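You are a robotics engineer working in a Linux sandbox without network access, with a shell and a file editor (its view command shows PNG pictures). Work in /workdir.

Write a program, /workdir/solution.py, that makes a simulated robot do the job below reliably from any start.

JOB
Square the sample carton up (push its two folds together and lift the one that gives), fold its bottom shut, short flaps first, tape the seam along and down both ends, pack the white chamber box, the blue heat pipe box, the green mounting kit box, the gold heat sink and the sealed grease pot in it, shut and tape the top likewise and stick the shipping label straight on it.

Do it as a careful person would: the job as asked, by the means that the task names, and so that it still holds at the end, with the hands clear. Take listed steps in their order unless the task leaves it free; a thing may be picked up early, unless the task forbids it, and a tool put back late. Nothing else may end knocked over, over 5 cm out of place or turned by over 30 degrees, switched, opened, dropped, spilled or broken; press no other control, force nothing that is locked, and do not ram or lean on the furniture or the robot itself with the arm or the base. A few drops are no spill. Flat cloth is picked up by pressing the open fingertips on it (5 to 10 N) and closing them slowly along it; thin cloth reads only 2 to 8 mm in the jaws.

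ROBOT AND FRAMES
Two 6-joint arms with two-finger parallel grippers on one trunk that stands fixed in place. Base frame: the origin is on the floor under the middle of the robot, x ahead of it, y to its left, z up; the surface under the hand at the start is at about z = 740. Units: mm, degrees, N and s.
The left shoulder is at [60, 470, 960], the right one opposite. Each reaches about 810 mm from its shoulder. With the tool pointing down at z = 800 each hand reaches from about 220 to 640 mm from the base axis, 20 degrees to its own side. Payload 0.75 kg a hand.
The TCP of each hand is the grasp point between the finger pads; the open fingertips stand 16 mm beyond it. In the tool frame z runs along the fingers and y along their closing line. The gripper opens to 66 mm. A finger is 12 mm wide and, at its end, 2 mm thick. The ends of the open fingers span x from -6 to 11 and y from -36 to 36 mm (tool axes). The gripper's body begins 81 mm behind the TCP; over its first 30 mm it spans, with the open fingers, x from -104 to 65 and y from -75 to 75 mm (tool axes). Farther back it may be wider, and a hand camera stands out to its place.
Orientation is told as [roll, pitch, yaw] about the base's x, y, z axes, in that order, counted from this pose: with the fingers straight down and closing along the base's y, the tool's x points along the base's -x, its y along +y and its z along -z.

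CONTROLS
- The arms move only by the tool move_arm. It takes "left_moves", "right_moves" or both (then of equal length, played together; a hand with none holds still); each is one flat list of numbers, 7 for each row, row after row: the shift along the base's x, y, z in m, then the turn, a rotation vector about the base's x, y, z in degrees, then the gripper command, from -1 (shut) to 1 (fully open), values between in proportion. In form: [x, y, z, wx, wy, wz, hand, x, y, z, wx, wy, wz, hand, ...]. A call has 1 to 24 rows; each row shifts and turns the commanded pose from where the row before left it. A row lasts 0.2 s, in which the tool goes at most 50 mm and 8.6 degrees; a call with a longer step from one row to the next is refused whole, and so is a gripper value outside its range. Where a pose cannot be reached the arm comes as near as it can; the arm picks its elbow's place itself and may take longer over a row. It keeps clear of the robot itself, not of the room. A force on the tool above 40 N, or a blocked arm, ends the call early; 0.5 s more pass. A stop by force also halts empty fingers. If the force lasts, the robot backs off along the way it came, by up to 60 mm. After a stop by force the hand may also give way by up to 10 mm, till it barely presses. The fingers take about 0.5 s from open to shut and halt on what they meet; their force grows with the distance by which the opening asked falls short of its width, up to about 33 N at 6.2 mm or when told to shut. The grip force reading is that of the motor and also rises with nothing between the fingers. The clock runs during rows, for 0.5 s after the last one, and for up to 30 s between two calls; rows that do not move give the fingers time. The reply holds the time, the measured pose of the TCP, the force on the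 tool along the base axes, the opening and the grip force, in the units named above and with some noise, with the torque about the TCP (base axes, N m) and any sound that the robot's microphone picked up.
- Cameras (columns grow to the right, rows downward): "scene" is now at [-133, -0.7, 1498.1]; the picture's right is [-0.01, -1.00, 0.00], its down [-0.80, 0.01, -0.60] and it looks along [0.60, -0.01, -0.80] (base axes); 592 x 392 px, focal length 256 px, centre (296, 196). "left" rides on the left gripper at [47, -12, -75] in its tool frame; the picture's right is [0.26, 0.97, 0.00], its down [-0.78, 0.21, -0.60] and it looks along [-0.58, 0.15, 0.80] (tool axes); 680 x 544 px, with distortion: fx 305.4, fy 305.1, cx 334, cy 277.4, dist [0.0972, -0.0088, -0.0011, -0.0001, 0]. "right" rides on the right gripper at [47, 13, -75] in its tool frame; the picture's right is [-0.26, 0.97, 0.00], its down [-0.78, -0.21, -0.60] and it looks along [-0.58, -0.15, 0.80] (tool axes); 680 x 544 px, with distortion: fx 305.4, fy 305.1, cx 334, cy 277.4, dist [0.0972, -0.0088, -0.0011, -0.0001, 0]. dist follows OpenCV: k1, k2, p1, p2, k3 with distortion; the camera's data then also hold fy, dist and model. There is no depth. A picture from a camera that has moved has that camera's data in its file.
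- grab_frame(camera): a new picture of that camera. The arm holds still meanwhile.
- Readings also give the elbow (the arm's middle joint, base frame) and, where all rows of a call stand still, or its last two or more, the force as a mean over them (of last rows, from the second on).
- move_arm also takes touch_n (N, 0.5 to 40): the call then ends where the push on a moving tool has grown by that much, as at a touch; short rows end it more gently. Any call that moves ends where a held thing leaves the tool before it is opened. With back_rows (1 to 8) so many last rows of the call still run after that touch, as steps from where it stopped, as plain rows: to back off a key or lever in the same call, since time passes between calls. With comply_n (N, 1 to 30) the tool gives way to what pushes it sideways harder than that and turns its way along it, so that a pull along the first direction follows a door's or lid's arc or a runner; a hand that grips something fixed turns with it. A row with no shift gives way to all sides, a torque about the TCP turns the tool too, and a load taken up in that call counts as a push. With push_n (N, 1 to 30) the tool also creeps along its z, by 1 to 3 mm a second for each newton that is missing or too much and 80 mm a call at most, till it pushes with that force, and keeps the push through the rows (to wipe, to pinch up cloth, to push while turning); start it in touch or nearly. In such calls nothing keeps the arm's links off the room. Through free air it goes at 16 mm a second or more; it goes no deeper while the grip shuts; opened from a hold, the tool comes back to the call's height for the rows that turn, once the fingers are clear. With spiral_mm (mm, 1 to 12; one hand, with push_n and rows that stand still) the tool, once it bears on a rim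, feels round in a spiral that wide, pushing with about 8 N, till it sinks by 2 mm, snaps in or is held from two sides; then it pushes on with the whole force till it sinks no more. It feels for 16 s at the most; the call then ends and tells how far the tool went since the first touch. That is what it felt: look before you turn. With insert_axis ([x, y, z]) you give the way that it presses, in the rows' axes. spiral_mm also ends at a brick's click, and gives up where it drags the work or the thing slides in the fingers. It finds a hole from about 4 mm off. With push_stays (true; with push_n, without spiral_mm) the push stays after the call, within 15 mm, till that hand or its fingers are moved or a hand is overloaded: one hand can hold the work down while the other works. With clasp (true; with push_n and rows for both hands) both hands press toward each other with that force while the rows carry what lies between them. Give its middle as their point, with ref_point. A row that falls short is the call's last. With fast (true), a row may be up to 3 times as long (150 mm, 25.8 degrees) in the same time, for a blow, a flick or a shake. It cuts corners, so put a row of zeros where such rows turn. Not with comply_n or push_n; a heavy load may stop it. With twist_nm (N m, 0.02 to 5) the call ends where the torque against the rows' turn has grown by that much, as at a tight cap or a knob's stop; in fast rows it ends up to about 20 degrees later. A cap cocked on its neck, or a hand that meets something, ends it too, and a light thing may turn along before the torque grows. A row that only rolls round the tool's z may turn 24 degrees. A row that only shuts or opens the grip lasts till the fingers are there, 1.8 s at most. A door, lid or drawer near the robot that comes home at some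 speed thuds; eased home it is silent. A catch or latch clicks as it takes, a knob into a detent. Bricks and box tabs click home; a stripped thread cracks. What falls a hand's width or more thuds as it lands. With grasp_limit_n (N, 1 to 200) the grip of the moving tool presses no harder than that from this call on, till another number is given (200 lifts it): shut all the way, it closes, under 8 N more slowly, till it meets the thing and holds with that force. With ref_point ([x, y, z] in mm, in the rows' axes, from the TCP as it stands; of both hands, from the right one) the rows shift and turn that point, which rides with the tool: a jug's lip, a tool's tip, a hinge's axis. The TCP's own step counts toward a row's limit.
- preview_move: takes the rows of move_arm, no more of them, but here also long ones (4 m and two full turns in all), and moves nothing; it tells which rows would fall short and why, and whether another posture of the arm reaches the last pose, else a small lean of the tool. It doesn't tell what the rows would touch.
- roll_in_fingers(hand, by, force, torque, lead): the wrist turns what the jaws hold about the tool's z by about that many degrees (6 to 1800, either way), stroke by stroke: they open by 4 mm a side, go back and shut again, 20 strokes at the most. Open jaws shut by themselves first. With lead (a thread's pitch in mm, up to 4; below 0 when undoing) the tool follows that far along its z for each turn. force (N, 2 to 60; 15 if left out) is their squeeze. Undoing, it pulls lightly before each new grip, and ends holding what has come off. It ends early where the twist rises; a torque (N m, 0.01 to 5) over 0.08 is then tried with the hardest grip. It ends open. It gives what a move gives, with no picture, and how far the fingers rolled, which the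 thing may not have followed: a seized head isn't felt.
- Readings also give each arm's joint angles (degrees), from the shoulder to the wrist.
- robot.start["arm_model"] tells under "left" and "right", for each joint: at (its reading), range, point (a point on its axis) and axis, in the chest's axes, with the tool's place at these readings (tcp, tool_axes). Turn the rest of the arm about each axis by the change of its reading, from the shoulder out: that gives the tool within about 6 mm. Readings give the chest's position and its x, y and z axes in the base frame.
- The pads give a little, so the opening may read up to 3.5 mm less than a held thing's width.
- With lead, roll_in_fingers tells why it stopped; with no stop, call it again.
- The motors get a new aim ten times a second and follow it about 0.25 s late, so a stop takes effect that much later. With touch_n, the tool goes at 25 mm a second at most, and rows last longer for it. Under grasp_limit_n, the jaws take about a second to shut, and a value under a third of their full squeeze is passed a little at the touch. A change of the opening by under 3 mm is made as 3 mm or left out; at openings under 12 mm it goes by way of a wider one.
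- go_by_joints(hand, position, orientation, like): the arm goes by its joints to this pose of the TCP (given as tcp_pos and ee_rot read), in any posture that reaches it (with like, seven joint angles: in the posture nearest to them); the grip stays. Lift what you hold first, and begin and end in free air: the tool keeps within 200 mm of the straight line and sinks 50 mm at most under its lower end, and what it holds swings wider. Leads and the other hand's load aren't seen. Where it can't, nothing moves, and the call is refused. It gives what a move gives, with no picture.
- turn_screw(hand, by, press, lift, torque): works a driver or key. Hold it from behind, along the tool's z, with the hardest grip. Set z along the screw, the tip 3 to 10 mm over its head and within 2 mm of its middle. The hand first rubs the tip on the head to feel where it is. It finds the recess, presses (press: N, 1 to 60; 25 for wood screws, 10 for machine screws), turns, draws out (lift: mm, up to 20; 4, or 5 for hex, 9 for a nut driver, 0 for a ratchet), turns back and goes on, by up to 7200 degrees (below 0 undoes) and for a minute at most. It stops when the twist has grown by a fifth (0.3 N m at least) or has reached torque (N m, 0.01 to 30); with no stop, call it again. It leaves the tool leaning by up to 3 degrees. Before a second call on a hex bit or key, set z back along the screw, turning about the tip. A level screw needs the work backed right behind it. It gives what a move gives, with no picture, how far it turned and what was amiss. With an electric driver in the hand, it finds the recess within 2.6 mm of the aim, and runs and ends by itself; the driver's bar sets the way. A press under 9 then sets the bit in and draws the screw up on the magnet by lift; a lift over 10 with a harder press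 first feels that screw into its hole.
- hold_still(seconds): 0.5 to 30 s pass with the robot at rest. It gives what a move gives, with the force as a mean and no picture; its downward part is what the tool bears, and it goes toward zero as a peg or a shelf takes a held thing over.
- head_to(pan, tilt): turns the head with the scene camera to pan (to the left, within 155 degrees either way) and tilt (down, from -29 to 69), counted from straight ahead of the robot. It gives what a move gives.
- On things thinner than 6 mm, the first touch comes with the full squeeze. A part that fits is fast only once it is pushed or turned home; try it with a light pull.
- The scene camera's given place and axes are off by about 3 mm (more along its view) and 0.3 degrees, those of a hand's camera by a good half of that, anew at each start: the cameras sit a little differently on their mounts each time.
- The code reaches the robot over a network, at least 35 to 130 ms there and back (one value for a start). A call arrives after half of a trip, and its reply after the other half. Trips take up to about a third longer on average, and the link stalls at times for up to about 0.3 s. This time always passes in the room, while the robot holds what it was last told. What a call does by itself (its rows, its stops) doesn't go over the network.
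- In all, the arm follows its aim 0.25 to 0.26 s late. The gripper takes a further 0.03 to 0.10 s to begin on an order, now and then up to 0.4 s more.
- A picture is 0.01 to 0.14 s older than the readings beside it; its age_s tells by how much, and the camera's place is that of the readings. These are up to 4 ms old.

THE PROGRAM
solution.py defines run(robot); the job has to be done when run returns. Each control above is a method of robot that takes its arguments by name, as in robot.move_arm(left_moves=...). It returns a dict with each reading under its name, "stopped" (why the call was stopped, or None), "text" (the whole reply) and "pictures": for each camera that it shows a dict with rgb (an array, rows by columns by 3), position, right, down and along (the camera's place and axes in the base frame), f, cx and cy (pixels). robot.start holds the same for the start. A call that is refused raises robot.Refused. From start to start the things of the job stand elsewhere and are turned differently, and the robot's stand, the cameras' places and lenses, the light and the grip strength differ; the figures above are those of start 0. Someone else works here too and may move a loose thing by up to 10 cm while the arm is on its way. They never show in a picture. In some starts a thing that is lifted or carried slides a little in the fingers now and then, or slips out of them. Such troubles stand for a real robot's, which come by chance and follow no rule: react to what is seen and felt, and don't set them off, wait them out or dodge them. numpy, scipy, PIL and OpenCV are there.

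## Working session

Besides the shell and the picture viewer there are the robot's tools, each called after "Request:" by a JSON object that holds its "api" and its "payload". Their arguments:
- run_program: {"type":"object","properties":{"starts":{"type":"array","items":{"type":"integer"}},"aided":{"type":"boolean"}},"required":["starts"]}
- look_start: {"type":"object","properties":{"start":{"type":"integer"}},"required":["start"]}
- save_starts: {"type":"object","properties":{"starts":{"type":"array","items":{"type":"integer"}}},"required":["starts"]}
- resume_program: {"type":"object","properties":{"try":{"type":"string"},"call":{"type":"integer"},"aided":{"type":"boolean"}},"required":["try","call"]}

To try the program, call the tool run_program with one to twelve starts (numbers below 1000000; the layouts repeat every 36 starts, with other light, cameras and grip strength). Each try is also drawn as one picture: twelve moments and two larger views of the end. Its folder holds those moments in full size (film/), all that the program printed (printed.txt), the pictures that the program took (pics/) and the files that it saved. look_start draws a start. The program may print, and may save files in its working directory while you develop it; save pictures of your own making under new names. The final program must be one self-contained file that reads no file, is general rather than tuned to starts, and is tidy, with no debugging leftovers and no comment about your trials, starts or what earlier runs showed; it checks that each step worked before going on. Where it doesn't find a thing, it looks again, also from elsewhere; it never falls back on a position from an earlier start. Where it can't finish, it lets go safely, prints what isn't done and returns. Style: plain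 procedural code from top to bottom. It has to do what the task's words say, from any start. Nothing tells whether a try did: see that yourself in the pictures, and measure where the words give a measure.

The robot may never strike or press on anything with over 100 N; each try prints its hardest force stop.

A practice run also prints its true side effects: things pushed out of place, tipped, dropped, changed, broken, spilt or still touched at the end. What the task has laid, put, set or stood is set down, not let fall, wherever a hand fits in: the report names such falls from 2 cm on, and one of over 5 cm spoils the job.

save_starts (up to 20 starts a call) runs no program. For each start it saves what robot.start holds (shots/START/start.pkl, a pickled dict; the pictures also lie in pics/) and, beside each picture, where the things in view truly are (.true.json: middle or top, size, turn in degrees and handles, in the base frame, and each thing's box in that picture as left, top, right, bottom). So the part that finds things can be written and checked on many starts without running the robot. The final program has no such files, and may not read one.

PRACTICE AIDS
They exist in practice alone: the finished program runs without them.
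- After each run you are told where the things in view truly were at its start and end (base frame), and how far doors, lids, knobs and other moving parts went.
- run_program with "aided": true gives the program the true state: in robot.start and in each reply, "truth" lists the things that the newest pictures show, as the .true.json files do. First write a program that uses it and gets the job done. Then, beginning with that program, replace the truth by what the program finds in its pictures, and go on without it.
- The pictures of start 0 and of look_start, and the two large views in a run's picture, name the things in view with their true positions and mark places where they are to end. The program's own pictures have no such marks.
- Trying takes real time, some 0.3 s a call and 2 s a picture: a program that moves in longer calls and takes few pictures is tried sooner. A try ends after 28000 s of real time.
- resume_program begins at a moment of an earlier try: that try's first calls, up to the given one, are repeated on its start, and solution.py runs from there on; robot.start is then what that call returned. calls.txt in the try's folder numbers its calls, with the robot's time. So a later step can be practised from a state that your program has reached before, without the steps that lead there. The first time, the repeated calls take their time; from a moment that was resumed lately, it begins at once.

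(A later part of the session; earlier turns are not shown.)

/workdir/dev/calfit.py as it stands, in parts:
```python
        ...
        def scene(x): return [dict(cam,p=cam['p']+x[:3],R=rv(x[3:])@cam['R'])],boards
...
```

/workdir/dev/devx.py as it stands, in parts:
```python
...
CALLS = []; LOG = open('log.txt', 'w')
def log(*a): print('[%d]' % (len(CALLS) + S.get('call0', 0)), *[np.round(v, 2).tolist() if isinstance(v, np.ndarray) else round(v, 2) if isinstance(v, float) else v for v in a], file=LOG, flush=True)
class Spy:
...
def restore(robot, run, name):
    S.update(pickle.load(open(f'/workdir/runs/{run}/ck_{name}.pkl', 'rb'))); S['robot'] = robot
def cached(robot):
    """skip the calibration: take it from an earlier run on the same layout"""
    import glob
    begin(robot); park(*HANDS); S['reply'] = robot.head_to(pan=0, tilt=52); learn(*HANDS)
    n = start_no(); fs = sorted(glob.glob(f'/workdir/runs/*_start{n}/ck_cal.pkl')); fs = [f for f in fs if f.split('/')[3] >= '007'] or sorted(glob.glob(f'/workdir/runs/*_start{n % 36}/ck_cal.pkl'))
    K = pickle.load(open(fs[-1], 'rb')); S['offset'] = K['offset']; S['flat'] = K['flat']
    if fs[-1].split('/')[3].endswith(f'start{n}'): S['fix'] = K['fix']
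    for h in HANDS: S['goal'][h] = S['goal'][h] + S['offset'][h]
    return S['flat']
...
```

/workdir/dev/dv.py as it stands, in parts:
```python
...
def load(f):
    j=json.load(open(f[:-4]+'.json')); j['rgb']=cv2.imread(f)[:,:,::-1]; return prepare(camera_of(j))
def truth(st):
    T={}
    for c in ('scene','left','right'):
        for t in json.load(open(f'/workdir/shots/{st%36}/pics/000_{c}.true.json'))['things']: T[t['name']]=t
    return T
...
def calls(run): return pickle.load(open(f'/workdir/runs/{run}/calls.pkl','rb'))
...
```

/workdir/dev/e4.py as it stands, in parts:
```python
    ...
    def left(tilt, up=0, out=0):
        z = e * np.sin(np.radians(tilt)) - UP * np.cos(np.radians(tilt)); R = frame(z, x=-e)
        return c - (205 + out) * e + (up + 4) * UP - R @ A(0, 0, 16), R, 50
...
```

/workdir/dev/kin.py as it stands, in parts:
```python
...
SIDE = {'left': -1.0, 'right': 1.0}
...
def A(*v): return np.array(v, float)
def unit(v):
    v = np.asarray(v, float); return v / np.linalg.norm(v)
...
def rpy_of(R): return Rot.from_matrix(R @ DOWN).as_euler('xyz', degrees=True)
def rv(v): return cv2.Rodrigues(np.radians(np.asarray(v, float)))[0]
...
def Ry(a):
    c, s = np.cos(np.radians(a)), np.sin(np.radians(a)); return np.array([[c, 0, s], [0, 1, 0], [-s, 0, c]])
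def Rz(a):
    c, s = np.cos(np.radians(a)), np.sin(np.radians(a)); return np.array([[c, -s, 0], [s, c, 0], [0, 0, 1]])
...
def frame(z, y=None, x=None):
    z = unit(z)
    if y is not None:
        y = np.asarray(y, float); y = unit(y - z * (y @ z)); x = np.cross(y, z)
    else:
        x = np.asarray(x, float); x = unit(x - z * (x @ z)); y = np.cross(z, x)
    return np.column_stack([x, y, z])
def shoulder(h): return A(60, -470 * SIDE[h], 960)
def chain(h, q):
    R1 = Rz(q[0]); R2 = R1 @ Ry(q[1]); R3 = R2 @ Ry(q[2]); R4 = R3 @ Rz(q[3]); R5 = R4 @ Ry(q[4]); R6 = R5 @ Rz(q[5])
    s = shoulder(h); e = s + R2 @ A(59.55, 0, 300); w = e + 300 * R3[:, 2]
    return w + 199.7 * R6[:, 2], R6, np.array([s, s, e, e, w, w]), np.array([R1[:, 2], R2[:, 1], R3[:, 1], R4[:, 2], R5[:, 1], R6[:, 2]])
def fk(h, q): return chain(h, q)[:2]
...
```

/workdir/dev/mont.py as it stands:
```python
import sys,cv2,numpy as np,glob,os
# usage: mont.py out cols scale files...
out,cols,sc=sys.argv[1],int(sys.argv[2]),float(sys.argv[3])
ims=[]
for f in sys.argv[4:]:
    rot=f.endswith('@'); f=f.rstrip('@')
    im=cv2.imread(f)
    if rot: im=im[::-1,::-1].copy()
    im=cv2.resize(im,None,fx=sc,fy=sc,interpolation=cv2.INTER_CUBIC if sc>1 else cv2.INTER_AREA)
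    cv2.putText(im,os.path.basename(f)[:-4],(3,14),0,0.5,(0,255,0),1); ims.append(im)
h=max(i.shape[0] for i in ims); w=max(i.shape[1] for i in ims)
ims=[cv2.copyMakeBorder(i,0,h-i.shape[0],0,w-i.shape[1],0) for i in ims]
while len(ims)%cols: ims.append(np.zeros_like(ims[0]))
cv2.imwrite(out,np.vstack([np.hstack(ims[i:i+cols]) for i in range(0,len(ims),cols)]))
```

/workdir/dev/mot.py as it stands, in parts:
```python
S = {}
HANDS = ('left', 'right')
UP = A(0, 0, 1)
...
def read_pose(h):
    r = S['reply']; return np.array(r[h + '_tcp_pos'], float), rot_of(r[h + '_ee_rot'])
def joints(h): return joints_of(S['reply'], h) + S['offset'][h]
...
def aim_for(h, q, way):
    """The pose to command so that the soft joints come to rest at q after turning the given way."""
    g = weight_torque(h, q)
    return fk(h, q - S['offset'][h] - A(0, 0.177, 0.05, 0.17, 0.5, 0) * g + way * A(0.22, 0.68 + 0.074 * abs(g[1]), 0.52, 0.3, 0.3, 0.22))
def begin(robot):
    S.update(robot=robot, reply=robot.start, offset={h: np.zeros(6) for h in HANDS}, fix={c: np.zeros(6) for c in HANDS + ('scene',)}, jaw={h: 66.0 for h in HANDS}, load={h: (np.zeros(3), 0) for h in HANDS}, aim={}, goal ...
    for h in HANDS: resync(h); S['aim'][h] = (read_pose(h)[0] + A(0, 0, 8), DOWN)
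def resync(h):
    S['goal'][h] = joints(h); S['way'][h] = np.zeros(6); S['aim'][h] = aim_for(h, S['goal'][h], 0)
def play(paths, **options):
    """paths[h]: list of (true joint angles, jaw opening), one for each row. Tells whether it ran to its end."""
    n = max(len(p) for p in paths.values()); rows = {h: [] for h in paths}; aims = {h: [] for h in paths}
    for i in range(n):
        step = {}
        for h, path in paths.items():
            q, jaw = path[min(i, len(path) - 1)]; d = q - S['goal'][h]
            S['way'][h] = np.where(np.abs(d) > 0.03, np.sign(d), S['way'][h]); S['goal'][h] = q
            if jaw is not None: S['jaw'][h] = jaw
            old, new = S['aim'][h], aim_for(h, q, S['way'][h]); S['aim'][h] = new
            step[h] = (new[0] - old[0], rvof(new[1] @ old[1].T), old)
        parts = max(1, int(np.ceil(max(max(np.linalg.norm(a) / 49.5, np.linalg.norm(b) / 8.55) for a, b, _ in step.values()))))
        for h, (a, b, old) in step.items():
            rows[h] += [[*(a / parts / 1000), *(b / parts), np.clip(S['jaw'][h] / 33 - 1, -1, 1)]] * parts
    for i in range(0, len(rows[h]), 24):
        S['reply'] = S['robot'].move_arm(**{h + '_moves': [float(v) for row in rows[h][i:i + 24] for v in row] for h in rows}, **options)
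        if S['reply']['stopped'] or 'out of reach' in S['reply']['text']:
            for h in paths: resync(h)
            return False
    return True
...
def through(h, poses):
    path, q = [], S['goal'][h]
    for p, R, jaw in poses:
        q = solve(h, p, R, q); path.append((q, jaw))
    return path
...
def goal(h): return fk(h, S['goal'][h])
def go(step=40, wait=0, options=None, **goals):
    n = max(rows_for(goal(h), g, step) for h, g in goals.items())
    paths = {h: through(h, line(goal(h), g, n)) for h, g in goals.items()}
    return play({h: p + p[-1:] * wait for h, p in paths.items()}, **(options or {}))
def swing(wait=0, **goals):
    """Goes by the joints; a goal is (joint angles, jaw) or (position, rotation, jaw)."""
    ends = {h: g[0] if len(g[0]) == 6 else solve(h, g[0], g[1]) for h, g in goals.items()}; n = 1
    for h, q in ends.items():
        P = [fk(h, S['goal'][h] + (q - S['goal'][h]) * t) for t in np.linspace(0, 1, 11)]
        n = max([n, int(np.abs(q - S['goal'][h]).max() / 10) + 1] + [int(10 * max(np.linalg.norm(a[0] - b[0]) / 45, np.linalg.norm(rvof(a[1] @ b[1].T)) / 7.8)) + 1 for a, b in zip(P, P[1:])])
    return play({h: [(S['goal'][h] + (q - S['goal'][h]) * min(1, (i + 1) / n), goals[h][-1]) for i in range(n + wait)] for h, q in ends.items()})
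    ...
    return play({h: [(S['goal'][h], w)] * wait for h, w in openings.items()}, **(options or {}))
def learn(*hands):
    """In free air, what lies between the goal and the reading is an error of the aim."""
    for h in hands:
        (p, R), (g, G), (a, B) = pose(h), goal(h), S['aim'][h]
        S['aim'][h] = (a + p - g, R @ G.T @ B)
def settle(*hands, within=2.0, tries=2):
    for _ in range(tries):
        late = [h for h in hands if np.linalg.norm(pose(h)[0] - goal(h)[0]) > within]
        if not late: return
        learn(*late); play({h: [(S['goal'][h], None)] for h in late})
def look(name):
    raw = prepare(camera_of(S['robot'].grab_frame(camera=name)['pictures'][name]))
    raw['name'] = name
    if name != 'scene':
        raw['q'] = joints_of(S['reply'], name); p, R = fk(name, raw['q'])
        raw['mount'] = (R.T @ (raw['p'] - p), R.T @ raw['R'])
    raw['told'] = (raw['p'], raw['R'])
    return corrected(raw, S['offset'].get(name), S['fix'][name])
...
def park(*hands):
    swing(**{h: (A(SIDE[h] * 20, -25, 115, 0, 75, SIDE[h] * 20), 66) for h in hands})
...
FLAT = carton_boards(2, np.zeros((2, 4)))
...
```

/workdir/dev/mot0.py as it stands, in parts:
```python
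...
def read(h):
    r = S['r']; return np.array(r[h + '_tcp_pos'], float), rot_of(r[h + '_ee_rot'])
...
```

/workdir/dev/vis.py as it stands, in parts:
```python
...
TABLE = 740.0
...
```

```bash
cd /workdir/runs; for d in 009*; do echo $d; cut -c1-200 $d/log.txt | tr -d ',' | sed 's/\.0\b//g'; done
```

```text
009_start0
[8] down ang [2] L [394 0 749] B [456 -195 752] l [5 -4 5] [-5 6 4] r [-1 2 0] [-4 -1 4]
[9] touch ang [2] L [395 -1 749] B [457 -196 752] l [6 5 0] [-10 19 8] r [7 -8 1] [12 -6 -4]
[10] 30 ang [2] L [395 1 764] B [457 -190 805] l [6 5 0] [-9 17 7] r [11 -14 3] [2 -10 -4]
[11] 54 ang [52.9] L [386 26 815] B [438 -139 881] l [7 0 3] [5 -3 -7] r [9 -5 4] [2 -5 -3]
[14] left away ang [6.2] L [379 46 755] B [442 -148 764] l [8 -3 6] [7 -5 -3] r [6 3 7] [1 0 -4]
[15] to 90 ang [6.2] L [379 46 755] B [442 -148 764] l [6 -2 6] [6 -5 -3] r [4 1 2] [-10 -7 -2]
[17] CHECKPOINT ninety 009_start0 17
[18] released ang [6.2] L [379 46 755] B [442 -148 764] l [6 -1 6] [6 -5 -2] r [3 3 1] [0 1 4]
[19] later ang [6.2] L [379 46 755] B [442 -148 764] l [6 -1 5] [6 -5 -3] r [2 3 0] [-1 -1 2]
009_start108
[8] down ang [2] L [394 0 749] B [456 -195 752] l [1 -1 1] [-6 7 4] r [-1 2 -1] [0 -1 3]
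[9] touch ang [2] L [394 1 749] B [455 -195 752] l [2 7 -1] [-12 17 8] r [3 -7 -1] [12 -5 -5]
[10] 30 ang [2] L [394 3 764] B [455 -189 804] l [2 7 -1] [-9 16 9] r [8 -16 1] [3 -11 -4]
[11] 54 ang [51.6] L [386 28 814] B [437 -139 879] l [3 5 1] [5 -2 -7] r [7 -9 5] [1 -6 -1]
[14] left away ang [6.3] L [375 23 755] B [452 -167 764] l [3 0 1] [7 -6 -2] r [3 1 7] [1 0 -4]
[15] to 90 ang [6.3] L [375 23 755] B [452 -167 764] l [2 2 1] [7 -5 -3] r [1 0 0] [-11 -6 -2]
[17] CHECKPOINT ninety 009_start108 17
[18] released ang [6.3] L [375 23 755] B [452 -167 764] l [1 2 1] [5 -5 -3] r [0 1 -2] [1 1 5]
[19] later ang [6.3] L [375 23 755] B [452 -167 764] l [1 2 1] [4 -5 -3] r [-1 0 -2] [0 -1 4]
009_start36
[7] at l [3 -6 17] [-10 11 16] r [2 -1 2] [1 -1 6]
[8] 21.8 33
[8] gripped pivot 0.2 side 16.52 centre [-38 16 -1] w 21.8 err [2 -1 1] [-0.5 -0.4 0.3] [-3 0 7]
[9] lifted pivot 6.71 side 16.74 centre [-40 16 4] w 21.8 err [4 -1 0] [-0.5 -0.1 0.4] [2 -0 -11]
[11] moved pivot 9.48 side 17.46 centre [-42 16 6] w 21.8 err [4 -1 -0] [-0.8 0 0.6] [-8 -2 -8]
[12] hang pivot 11.8 side 17.07 centre [-40 23 6] w 21.8 err [4 -3 -6] [-1.6 1.1 0.9] [-2 -1 -1]
[16] press pivot 11.9 side 17.88 centre [-40 24 6] w 21.8 err [-4 4 12] [0.9 -1.6 0.6] [1 -1 1]
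[17] CHECKPOINT press 009_start36 17
[18] roll pivot 11.88 side 17.67 centre [-40 23 6] w 21.8 err [-3 3 12] [0.8 -1.9 0.8] [11 2 -9]
[20] roll pivot 11.74 side 17.58 centre [-40 24 6] w 21.8 err [-4 3 12] [0.5 -1.8 0.5] [9 2 -11]
[22] roll pivot 12.2 side 17.71 centre [-39 24 7] w 21.8 err [-4 4 12] [0.6 -1.9 0.6] [8 3 -12]
[24] CHECKPOINT rolled 009_start36 24
[24] ['white chamber box' 'sample carton inside' 'blue heat pipe box' 'green mounting kit box' 'gold heat sink' 'shipping label' 'sample carton left wall' 'sample carton left top flap' 'red ta
[25] cut pivot 12.35 side 17.98 centre [-37 24 6] w 21.8 err [-3 2 13] [0.7 -2.3 0.1] [-9 -1 1]
[27] cut pivot 12.33 side 16.79 centre [-35 23 6] w 21.8 err [-3 2 14] [0.7 -2 -0.2] [-10 -3 1]
[29] cut pivot 12.46 side 17.18 centre [-35 22 5] w 21.8 err [-3 3 16] [0.5 -2.1 -0.2] [-9 -2 4]
[31] away pivot 12.41 side 17.53 centre [-35 22 5] w 21.8 err [-3 3 10] [-0 -2.6 -0] [9 2 -10]
009_start72
[7] at l [2 -1 16] [-7 8 13] r [8 -4 6] [-5 1 6]
[8] 22 32.5
[8] gripped pivot 37.15 side 21.24 centre [-24 17 23] w 22 err [9 -4 6] [-0.7 -1.5 -0.7] [-3 2 8]
[9] lifted pivot 41.43 side 17.13 centre [-26 15 26] w 21.8 err [5 -3 3] [-0.6 -0.8 0] [4 2 -9]
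[11] TEXT right hand out of reach approached as far as the arm can: row 4 (row 4: joint 4 6 at its end (1 is at the shoulder); short by 30 mm and 0 degrees)
[11] moved pivot 41.74 side 16.93 centre [-26 15 27] w 21.8 err [-0 0 -0] [0.1 0 0] [-6 -2 -7]
[13] hang pivot 41.65 side 16.99 centre [-33 23 29] w 21.8 err [1 2 -3] [-0.5 1.1 -0.2] [-10 -4 -5]
[17] press pivot 41.37 side 16.91 centre [-33 23 29] w 21.8 err [0 -2 11] [0.7 -1 -0.8] [1 -1 6]
[18] CHECKPOINT press 009_start72 18
[19] roll pivot 41.35 side 17.27 centre [-33 23 29] w 21.8 err [0 -4 11] [0.6 -1.4 -0.6] [11 4 -2]
[21] roll pivot 40.82 side 16.63 centre [-33 23 29] w 21.8 err [0 -3 11] [0.5 -1.2 -0.6] [10 4 -3]
[23] roll pivot 40.7 side 16.47 centre [-32 23 28] w 21.8 err [-0 -3 10] [0.6 -1.3 -0.5] [10 2 -3]
[25] CHECKPOINT rolled 009_start72 25
[25] ['white chamber box' 'sample carton inside' 'blue heat pipe box' 'green mounting kit box' 'gold heat sink' 'shipping label' 'sample carton left wall' 'sample carton left top flap' 'red ta
[26] cut pivot 40.78 side 15.86 centre [-29 24 26] w 21.8 err [-0 -4 9] [0.2 -0.5 -1] [-10 -3 -1]
[28] cut pivot 41.08 side 16.38 centre [-28 25 25] w 21.8 err [0 -3 10] [-0.6 -0.4 -1.2] [-13 -3 1]
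[30] cut pivot 41.21 side 17.14 centre [-28 25 24] w 21.8 err [1 -3 14] [-0.1 -0.8 -1] [-16 -5 5]
[32] away pivot 40.96 side 16.15 centre [-28 25 24] w 21.8 err [0 -5 2] [-1 -0.8 -0.6] [17 4 -8]
```

```bash
cd /workdir
cd runs/009_start72/pics; F=($(ls *left.png | tail -9)); python3 /workdir/dev/mont.py /workdir/v/a.png 3 0.9 ${F[1]} ${F[2]} ${F[4]} ${F[5]} ${F[7]} ${F[8]}
```

```text
(no output)
```

View /workdir/v/a.png

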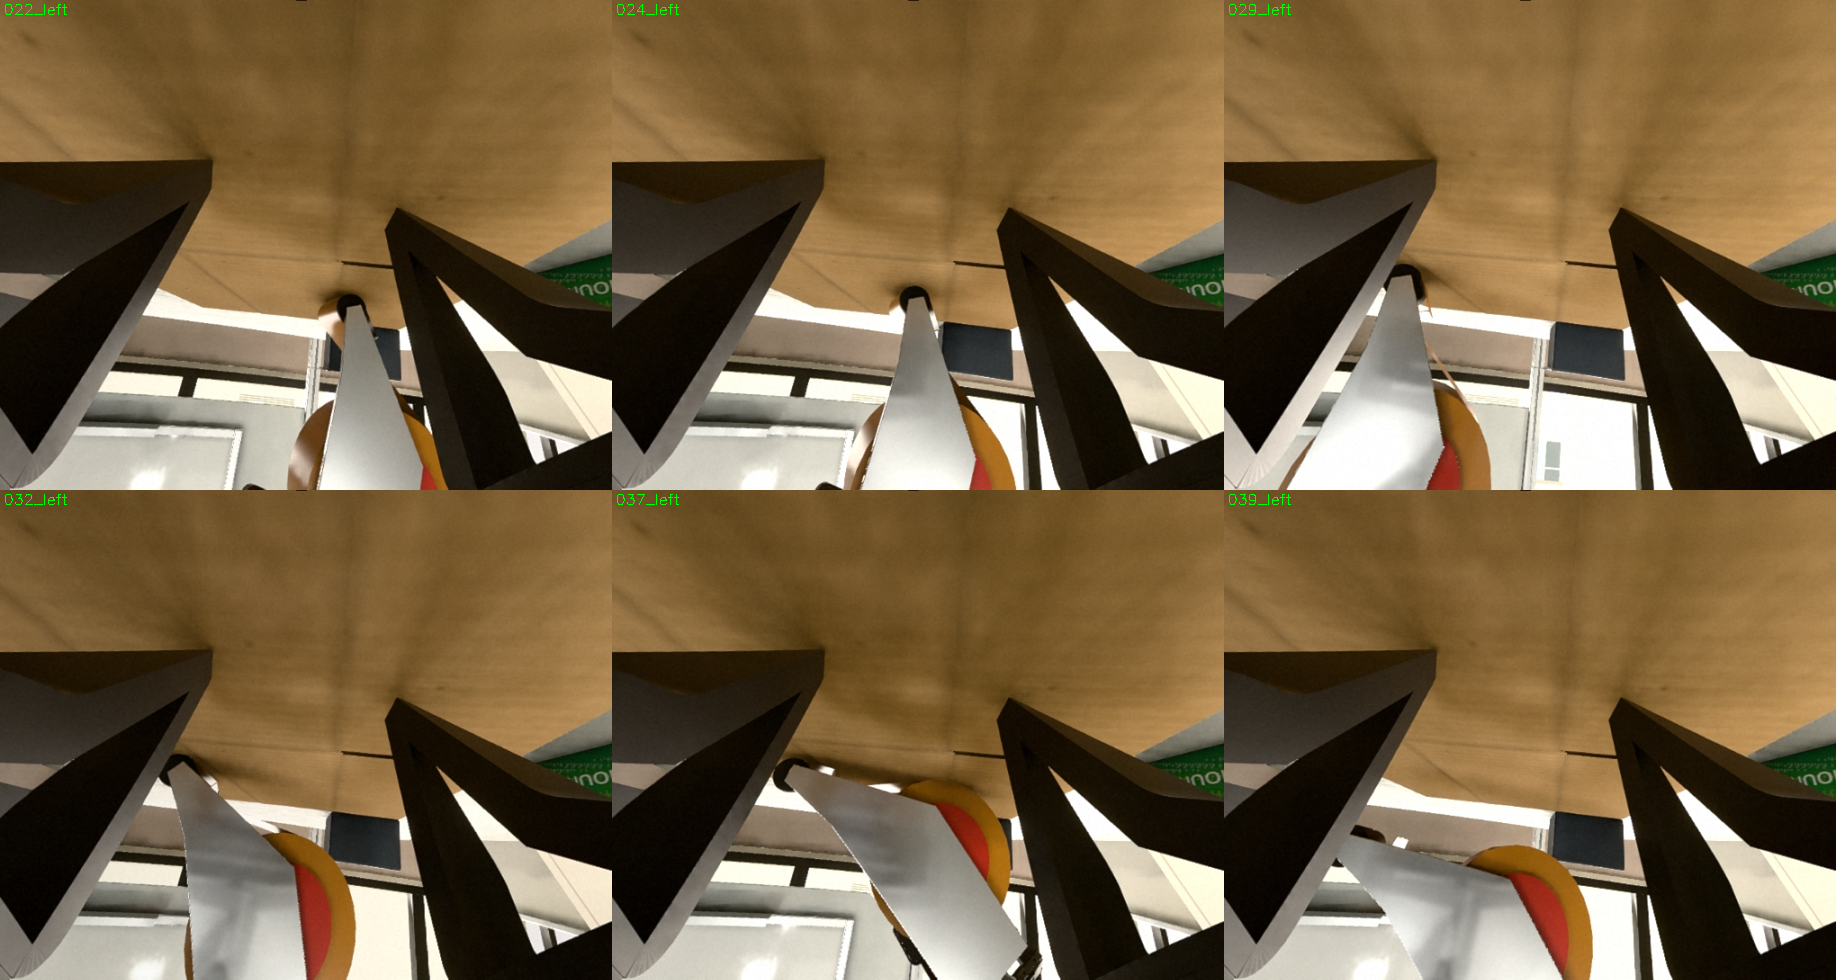

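```bash
cd /workdir/runs; python3 - <<'E'
import cv2,glob,numpy as np
ims=[]
for r in ('009_start72','009_start36'):
    f=sorted(glob.glob(r+'/pics/*scene.png'))[-1]; im=cv2.imread(f); ims.append(cv2.resize(im[130:260,240:420],None,fx=4,fy=4,interpolation=cv2.INTER_CUBIC))
f=cv2.imread('007_start36/pics/037_right.png'); ims.append(cv2.resize(f[280:410,310:490],None,fx=4,fy=4,interpolation=cv2.INTER_CUBIC))
F=sorted(glob.glob('009_start36/pics/*left.png'))
for f in (F[-7],F[-5],F[-1]):
    im=cv2.imread(f); ims.append(cv2.resize(im[230:403,220:460],None,fx=3,fy=3,interpolation=cv2.INTER_CUBIC)[:520])
ims=[cv2.resize(i,(720,520)) for i in ims]
cv2.imwrite('/workdir/v/a.png',np.vstack([np.hstack(ims[:3]),np.hstack(ims[3:])]))
import pickle
C=pickle.load(open('009_start72/calls.pkl','rb'))
print(set(k for c in C for k in c[2])); print(set(t['name'] for c in C for t in c[2].get('truth',[])))
E
```

```text
{'right_finger_force', 'time_s', 'right hand out of reach, approached as far as the arm can', 'chest axes', 'left_mean force', 'truth', 'left_joint angles', 'right_ft_torque', 'left_force', 'left_ft_torque', 'left_ee_rot', 'taken', "left joints allow a turn about the tool's z of", 'stopped', 'left_finger_force', 'chest position', 'left_elbow', 'right_joint angles', 'head pan, tilt', 'left_tcp_pos', 'right_width', "right joints allow a turn about the tool's z of", 'right_elbow', 'right_mean force', 'right_ee_rot', 'right_force', 'left_width', 'right_tcp_pos'}
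{'sample carton back wall', 'sample carton front bottom flap', 'sample carton back bottom flap', 'blue heat pipe box', 'green mounting kit box', 'sample carton back top flap', 'sample carton left bottom flap', 'sample carton left top flap', 'shipping label', 'red tape gun', 'sample carton', 'sample carton left wall', 'sample carton right bottom flap', 'white chamber box', 'sample carton front top flap', 'sealed grease pot', 'gold heat sink', 'sample carton inside', 'sample carton right wall', 'label feeder'}
```

View /workdir/v/a.png

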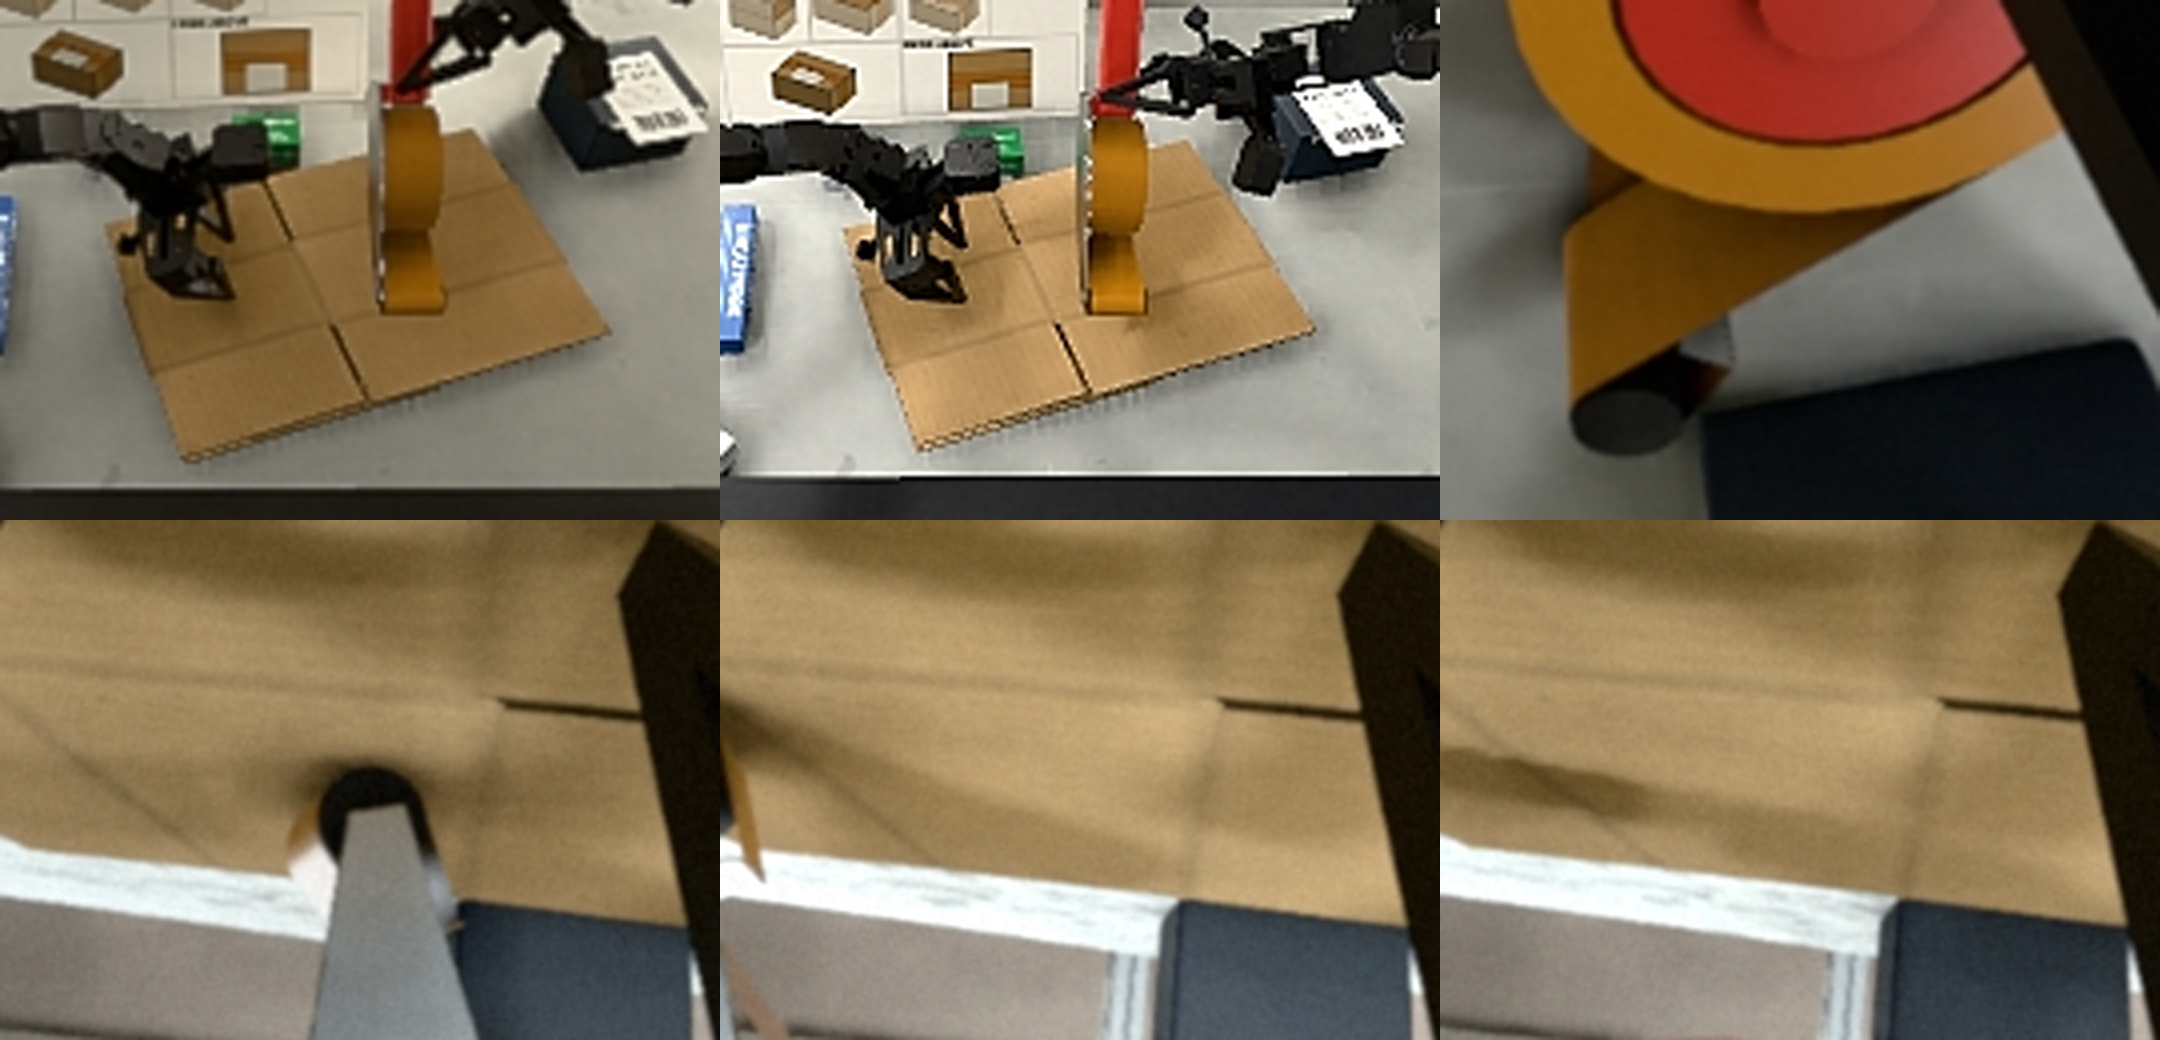

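```bash
cd /workdir/dev
python3 - <<'E'
s=open('mot.py').read()
old=s[s.index("def begin"):s.index("def play")]
new='''def begin(robot):
    S.update(robot=robot, reply=robot.start, offset={h: np.zeros(6) for h in HANDS}, fix={c: np.zeros(6) for c in HANDS + ('scene',)}, jaw={h: 66.0 for h in HANDS}, load={h: (np.zeros(3), 0) for h in HANDS}, aim={}, goal={}, way={}, trim={})
    for h in HANDS: resync(h)
def resync(h):
    """After a stop the command lies where the arm is."""
    S['goal'][h] = joints(h); S['way'][h] = np.zeros(6); S['aim'][h] = read_pose(h); S['trim'][h] = np.zeros(3)
def anchor(h):
    """Sets the command anew in free air, so that it is known exactly."""
    resync(h); p, R = aim_for(h, S['goal'][h], 0)
    S['reply'] = S['robot'].go_by_joints(hand=h, position=p.tolist(), orientation=rpy_of(R).tolist()); S['aim'][h] = p, R
'''
s=s.replace(old,new)
s=s.replace("""    return fk(h, q - S['offset'][h] - A(0, 0.177, 0.05, 0.17, 0.5, 0) * g + way * A(0.22, 0.68 + 0.074 * abs(g[1]), 0.52, 0.3, 0.3, 0.22))""",
"""    p, R = fk(h, q - S['offset'][h] - A(0, 0.177, 0.05, 0.17, 0.5, 0) * g + way * A(0.22, 0.68 + 0.074 * abs(g[1]), 0.52, 0.3, 0.3, 0.22))
    return p + S['trim'][h], R""")
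old=s[s.index("def learn"):s.index("def look")]
new='''def settle(*hands):
    """In free air: trims the command by most of what the hand has missed its goal by."""
    for h in hands: S['trim'][h] = np.clip(S['trim'][h] + 0.8 * (goal(h)[0] - pose(h)[0]), -8, 8)
'''
s=s.replace(old,new)
s=s.replace("    ends = {h: g[0] if len(g[0]) == 6","    for h in goals: S['trim'][h] = np.zeros(3)\n    ends = {h: g[0] if len(g[0]) == 6")
open('mot.py','w').write(s)
s=open('devx.py').read()
s=s.replace("begin(robot); park(*HANDS); S['reply'] = robot.head_to(pan=0, tilt=52); learn(*HANDS)","begin(robot); anchor('left'); anchor('right'); park(*HANDS); S['reply'] = robot.head_to(pan=0, tilt=52)")
s=s.replace("S.update(pickle.load(open(f'/workdir/runs/{run}/ck_{name}.pkl', 'rb'))); S['robot'] = robot","S.update(pickle.load(open(f'/workdir/runs/{run}/ck_{name}.pkl', 'rb'))); S['robot'] = robot; S.setdefault('trim', {h: np.zeros(3) for h in HANDS})")
s=s.replace("print('[%d]' % (len(CALLS) + S.get('call0', 0)), *[np.round(v, 2).tolist() if isinstance(v, np.ndarray) else round(v, 2) if isinstance(v, float) else v for v in a], file=LOG, flush=True)","print(' '.join(str(v) for v in ['[%d]' % (len(CALLS) + S.get('call0', 0))] + [np.round(v, 2).tolist() if isinstance(v, np.ndarray) else round(v, 2) if isinstance(v, float) else v for v in a]).replace(',', '').replace('.0 ', ' ').replace('.0]', ']'), file=LOG, flush=True)")
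open('devx.py','w').write(s)
E
cat > dry.py <<'E'
"""dry run: exec solution pieces with a kinematic stand-in; reports joint trouble and hand collisions"""
import sys,os,json
exec(open('/workdir/dev/dv.py').read())
def box_pts(x,y,z,n=(3,5,2)): return np.stack(np.meshgrid(np.linspace(*x,n[0]),np.linspace(*y,n[1]),np.linspace(*z,n[2])),-1).reshape(-1,3)
BODY=np.vstack([box_pts((-25,25),(-75,75),(-111,-81),(3,9,2)),box_pts((-104,-25),(-22,22),(-135,-92),(5,3,3)),box_pts((25,65),(-25,25),(-111,-75),(3,3,2)),box_pts((-32,32),(-36,36),(-230,-111),(3,3,6))])
def finger_pts(jaw):
    out=[]
    for s in (-1,1):
        for z in (10,0,-15,-30,-50,-70):
            t=16-z
            out+=[(x,s*(jaw/2+y),z) for x in (-3-0.15*t,8+0.12*t) for y in (0,2+0.33*t)]
    return np.array(out,float)
def arm_pts(h,q):
    p,R,at,ax=chain(h,q); return np.array([at[2]+(at[4]-at[2])*t for t in np.linspace(0,1,9)]+[at[0]+(at[2]-at[0])*t for t in np.linspace(0.3,1,5)])
def sdf(P,box):
    c,B,s=box; d=np.abs((P-c)@B)-s
    return np.linalg.norm(np.maximum(d,0),axis=-1)+np.minimum(d.max(-1),0)
def clear(h,q,jaw,boxes,fingers=False):
    p,R=fk(h,q); P=p+(np.vstack([BODY,finger_pts(jaw)]) if fingers else BODY)@R.T; Q=arm_pts(h,q)
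    return {n:min(sdf(P,b).min(),sdf(Q,b).min()-32) for n,b in boxes.items()}
def hands_gap(ql,qr,jl=66,jr=66):
    out=[]
    for h,q,j in (('left',ql,jl),('right',qr,jr)):
        p,R=fk(h,q); out.append((p+np.vstack([BODY,finger_pts(j)])@R.T,arm_pts(h,q)))
    (a,b),(c,d)=out; D=lambda u,v:np.linalg.norm(u[:,None]-v[None],axis=2).min()
    return min(D(a,c)-8,D(a,d)-35,D(b,c)-35,D(b,d)-64)
FIXED={'table':(A(500,0,700),np.eye(3),A(900,900,40)),'platform':(A(-123,0,790),np.eye(3),A(300,640,43))}
def layout(st):
    T=truth(st); c=T['sample carton'] if 'sample carton' in T else None; B=dict(FIXED)
    w=T['sample carton back wall'] if 'sample carton back wall' in T else None; l=T['sample carton left wall']; yaw=T['sample carton inside']['yaw']
    flat=np.r_[A(*l['centre'][:2])+120*(Rz(yaw)@A(1,0,0))[:2],yaw]
    for n,t in T.items():
        if 'size' in t and 'carton' not in n:
            if 'label' in n: B['feeder']=(A(*t['centre'])+Rz(t['yaw'])@A(0,14,-38),Rz(t['yaw']),A(60,72,38))
            else: B[n.split()[0]]=(A(*t['centre']),Rz(t['yaw']),A(*t['size'])/2)
    B['leaflet']=(A(760,0,873),Ry(20),A(12,210,150))
    return flat,B
TRACE=[]
def play(paths,**o):
    n=max(len(p) for p in paths.values())
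    for i in range(n):
        for h,p in paths.items():
            q,j=p[min(i,len(p)-1)]; S['goal'][h]=q
            if j is not None: S['jaw'][h]=j
        TRACE.append((S.get('tag'),dict(S['goal']),dict(S['jaw'])))
    return True
def pose(h): return goal(h)
def dry_begin():
    TRACE.clear(); S.update(offset={h:np.zeros(6) for h in HANDS},jaw={h:66 for h in HANDS},goal={h:A(SIDE[h]*20,-25,115,0,75,SIDE[h]*20) for h in HANDS},trim={},load={},tag='')
def report(B,every=1):
    tags=[]; 
    for t,_,_ in TRACE:
        if t not in tags: tags.append(t)
    for t in tags:
        idx=[i for i,x in enumerate(TRACE) if x[0]==t]; o=f'{t:10s} n{len(idx)}'
        for h in HANDS:
            Q=np.array([TRACE[i][1][h] for i in ([idx[0]-1] if idx[0] else [])+idx]); cl=[clear(h,TRACE[i][1][h],66,B) for i in idx[::every]]
            m=min((v,n) for c in cl for n,v in c.items())
            o+=f" | {h[0]} q{Q[-1].round().astype(int).tolist()} |q5|>{np.abs(Q[:,4]).min():.0f} dq{np.abs(np.diff(Q,axis=0)).max() if len(Q)>1 else 0:.0f} {m[1]} {m[0]:.0f}".replace(', ',' ')
        print(o,f"gap {min(hands_gap(TRACE[i][1]['left'],TRACE[i][1]['right']) for i in idx[::every]):.0f}")
E
cat > sq.py <<'E'
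def cs(a): return np.cos(np.radians(a)), np.sin(np.radians(a))
def tag(t): S['tag'] = t
def track(**poses): return play({h: through(h, p) for h, p in poses.items()})
def square(flat, rolls=(1, 1), over=90):
    e = Rz(flat[2]) @ A(1, 0, 0); a = np.cross(UP, e); c = A(flat[0], flat[1], TABLE)
    def tool(s, tip, tilt=15, roll=0, jaw=50):
        R = frame(-s * e * cs(tilt)[1] - UP * cs(tilt)[0], x=s * e - UP * 0.1) @ Rz(roll)
        return tip - R @ A(np.interp(tilt, (50, 90), (-3, 2.5)), 0, 16), R, jaw
    def hand(s, out, z, tilt=15, roll=0, jaw=50): return tool(s, c + s * (205 + out) * e + z * UP, tilt, roll, jaw)
    def arc(t):
        F = c + 42 * e + 4 * UP + (170 - np.interp(t, (10, 40), (0, 6))) * (e * cs(t)[0] + UP * cs(t)[1])
        return tool(1, F + np.interp(t, (9, 25, 50), (22, 10, 0)) * unit(c - 200 * e - F), np.interp(t, (50, 90), (15, 30)))
    tag('over'); swing(wait=1, right=hand(1, 14, 70), left=hand(-1, 14, 70))
    go(step=20, wait=1, right=hand(1, 14, 25), left=hand(-1, 14, 18)); st('near'); settle(*HANDS)
    tag('down'); go(step=8, wait=1, right=hand(1, 12, 9.5), left=hand(-1, 12, 3)); st('down')
    go(step=6, right=hand(1, -14, 9.5), left=hand(-1, -9, 3)); st('touch')
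    tag('lift'); track(right=[arc(t) for t in (3.5, 5, 7, 9, 12)]); st('12')
    T = (15, 19, 24, 30, 36, 42, 48, 54, 60, 66, 72, 78, 84, 90)
    track(right=[arc(t) for t in T], left=[hand(-1, np.interp(t, (15, 40, 70, 90), (-9, -7, -7, -4)), np.interp(t, (30, 70, 90), (3, 5, 14)), np.interp(t, (20, 90), (15, 48))) for t in T]); st('90')
    tag('leftup'); U = np.linspace(0, 1, 17)[1:]
    track(left=[hand(-1, -4 + 2 * u + 33 * abs(cs(90 * rolls[0] * max(0, 2 * u - 1))[1]) * cs(min(90, 48 + 60 * u))[0], 14 + 106 * min(1, 1.5 * u), min(90, 48 + 60 * u), 90 * rolls[0] * max(0, 2 * u - 1), 50 + 16 * u) for u in U]); st('left up')
    tag('rightdown'); U = np.linspace(0, 1, 21)[1:]
    track(right=[tool(1, c + (42 + 4 * min(1, 5 * u)) * e + (168 - 48 * u) * UP, min(90, 30 + 120 * u), 90 * rolls[1] * max(0, 2 * u - 1), 50 + 16 * u) for u in U]); st('right down')
    tag('clasp'); go(step=4, wait=1, left=hand(-1, -11, 120, 90, 90 * rolls[0], 66), right=tool(1, c + 38 * e + 120 * UP, 90, 90 * rolls[1], 66)); st('clasp')
    return c - 78 * e + 87 * UP, e
def carry(middle, moves, step=30):
    """moves: (new middle, turn as a rotation vector), each from the one before"""
    for goal_middle, turn in moves:
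        held = {h: goal(h) for h in HANDS}; n = int(max(np.linalg.norm(goal_middle - middle) / step, np.linalg.norm(turn) / 7)) + 1
        track(**{h: [(middle + (goal_middle - middle) * u + rv(turn * u) @ (p - middle), rv(turn * u) @ R, None) for u in np.arange(1, n + 1) / n] for h, (p, R) in held.items()})
        middle = goal_middle
def stand(middle, e, place):
    tag('stand'); carry(middle, [(middle + 50 * UP, 0 * e), (A(*place, 925), -45 * e), (A(*place, 900), -45 * e)]); st('turned')
    carry(A(*place, 900), [(A(*place, 877), 0 * e)], 8); st('set')
E
cat > t.py <<'E'
exec(open('/workdir/dev/dry.py').read()); exec(open('/workdir/dev/sq.py').read())
def st(t): pass
flat,B=layout(0)
for rolls in ((1,1),(-1,-1)):
    dry_begin(); print(rolls)
    try: m,e=square(flat,rolls); stand(m,e,flat[:2])
    except Trouble as x: print(x)
    report(B)
E
python3 t.py
```

```text
(1, 1)
over       n20 | l q[-48 34 101 -11 32 33] |q5|>32 dq3 blue 63 | r q[11 38 91 18 55 -108] |q5|>55 dq8 feeder 20 gap 291
down       n8 | l q[-49 38 95 -11 33 31] |q5|>30 dq1 blue 48 | r q[15 40 91 19 52 -106] |q5|>52 dq1 feeder 5 gap 240
lift       n19 | l q[-43 36 119 -130 28 154] |q5|>15 dq18 blue 3 | r q[27 27 84 32 68 -93] |q5|>52 dq3 feeder 10 gap 238
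leftup     n16 | l q[-38 40 128 35 -80 83] |q5|>28 dq179 blue 3 | r q[27 27 84 32 68 -93] |q5|>68 dq0 platform 167 gap 246
rightdown  n20 | l q[-38 40 128 35 -80 83] |q5|>80 dq0 blue 19 | r q[13 53 87 86 93 -51] |q5|>67 dq9 feeder 9 gap 249
clasp      n4 | l q[-39 40 126 34 -78 82] |q5|>78 dq1 blue 19 | r q[14 53 87 87 92 -51] |q5|>92 dq0 feeder 9 gap 236
stand      n19 | l q[-41 43 108 35 -65 -16] |q5|>58 dq8 blue 44 | r q[6 57 75 82 99 48] |q5|>92 dq8 feeder 17 gap 236
(-1, -1)
over       n20 | l q[-48 34 101 -11 32 33] |q5|>32 dq3 blue 63 | r q[11 38 91 18 55 -108] |q5|>55 dq8 feeder 20 gap 291
down       n8 | l q[-49 38 95 -11 33 31] |q5|>30 dq1 blue 48 | r q[15 40 91 19 52 -106] |q5|>52 dq1 feeder 5 gap 240
lift       n19 | l q[-43 36 119 -130 28 154] |q5|>15 dq18 blue 3 | r q[27 27 84 32 68 -93] |q5|>52 dq3 feeder 10 gap 238
leftup     n16 | l q[-37 40 127 -144 79 82] |q5|>28 dq11 blue 3 | r q[27 27 84 32 68 -93] |q5|>68 dq0 platform 167 gap 246
rightdown  n20 | l q[-37 40 127 -144 79 82] |q5|>79 dq0 blue 19 | r q[13 53 89 -94 -93 -51] |q5|>67 dq186 feeder 6 gap 249
clasp      n4 | l q[-38 40 125 -145 78 82] |q5|>78 dq1 blue 19 | r q[14 53 89 -93 -92 -52] |q5|>92 dq0 feeder 9 gap 236
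stand      n19 | l q[-41 44 107 -145 65 -16] |q5|>58 dq8 table 31 | r q[6 56 75 -98 -99 48] |q5|>92 dq8 feeder 32 gap 236
```

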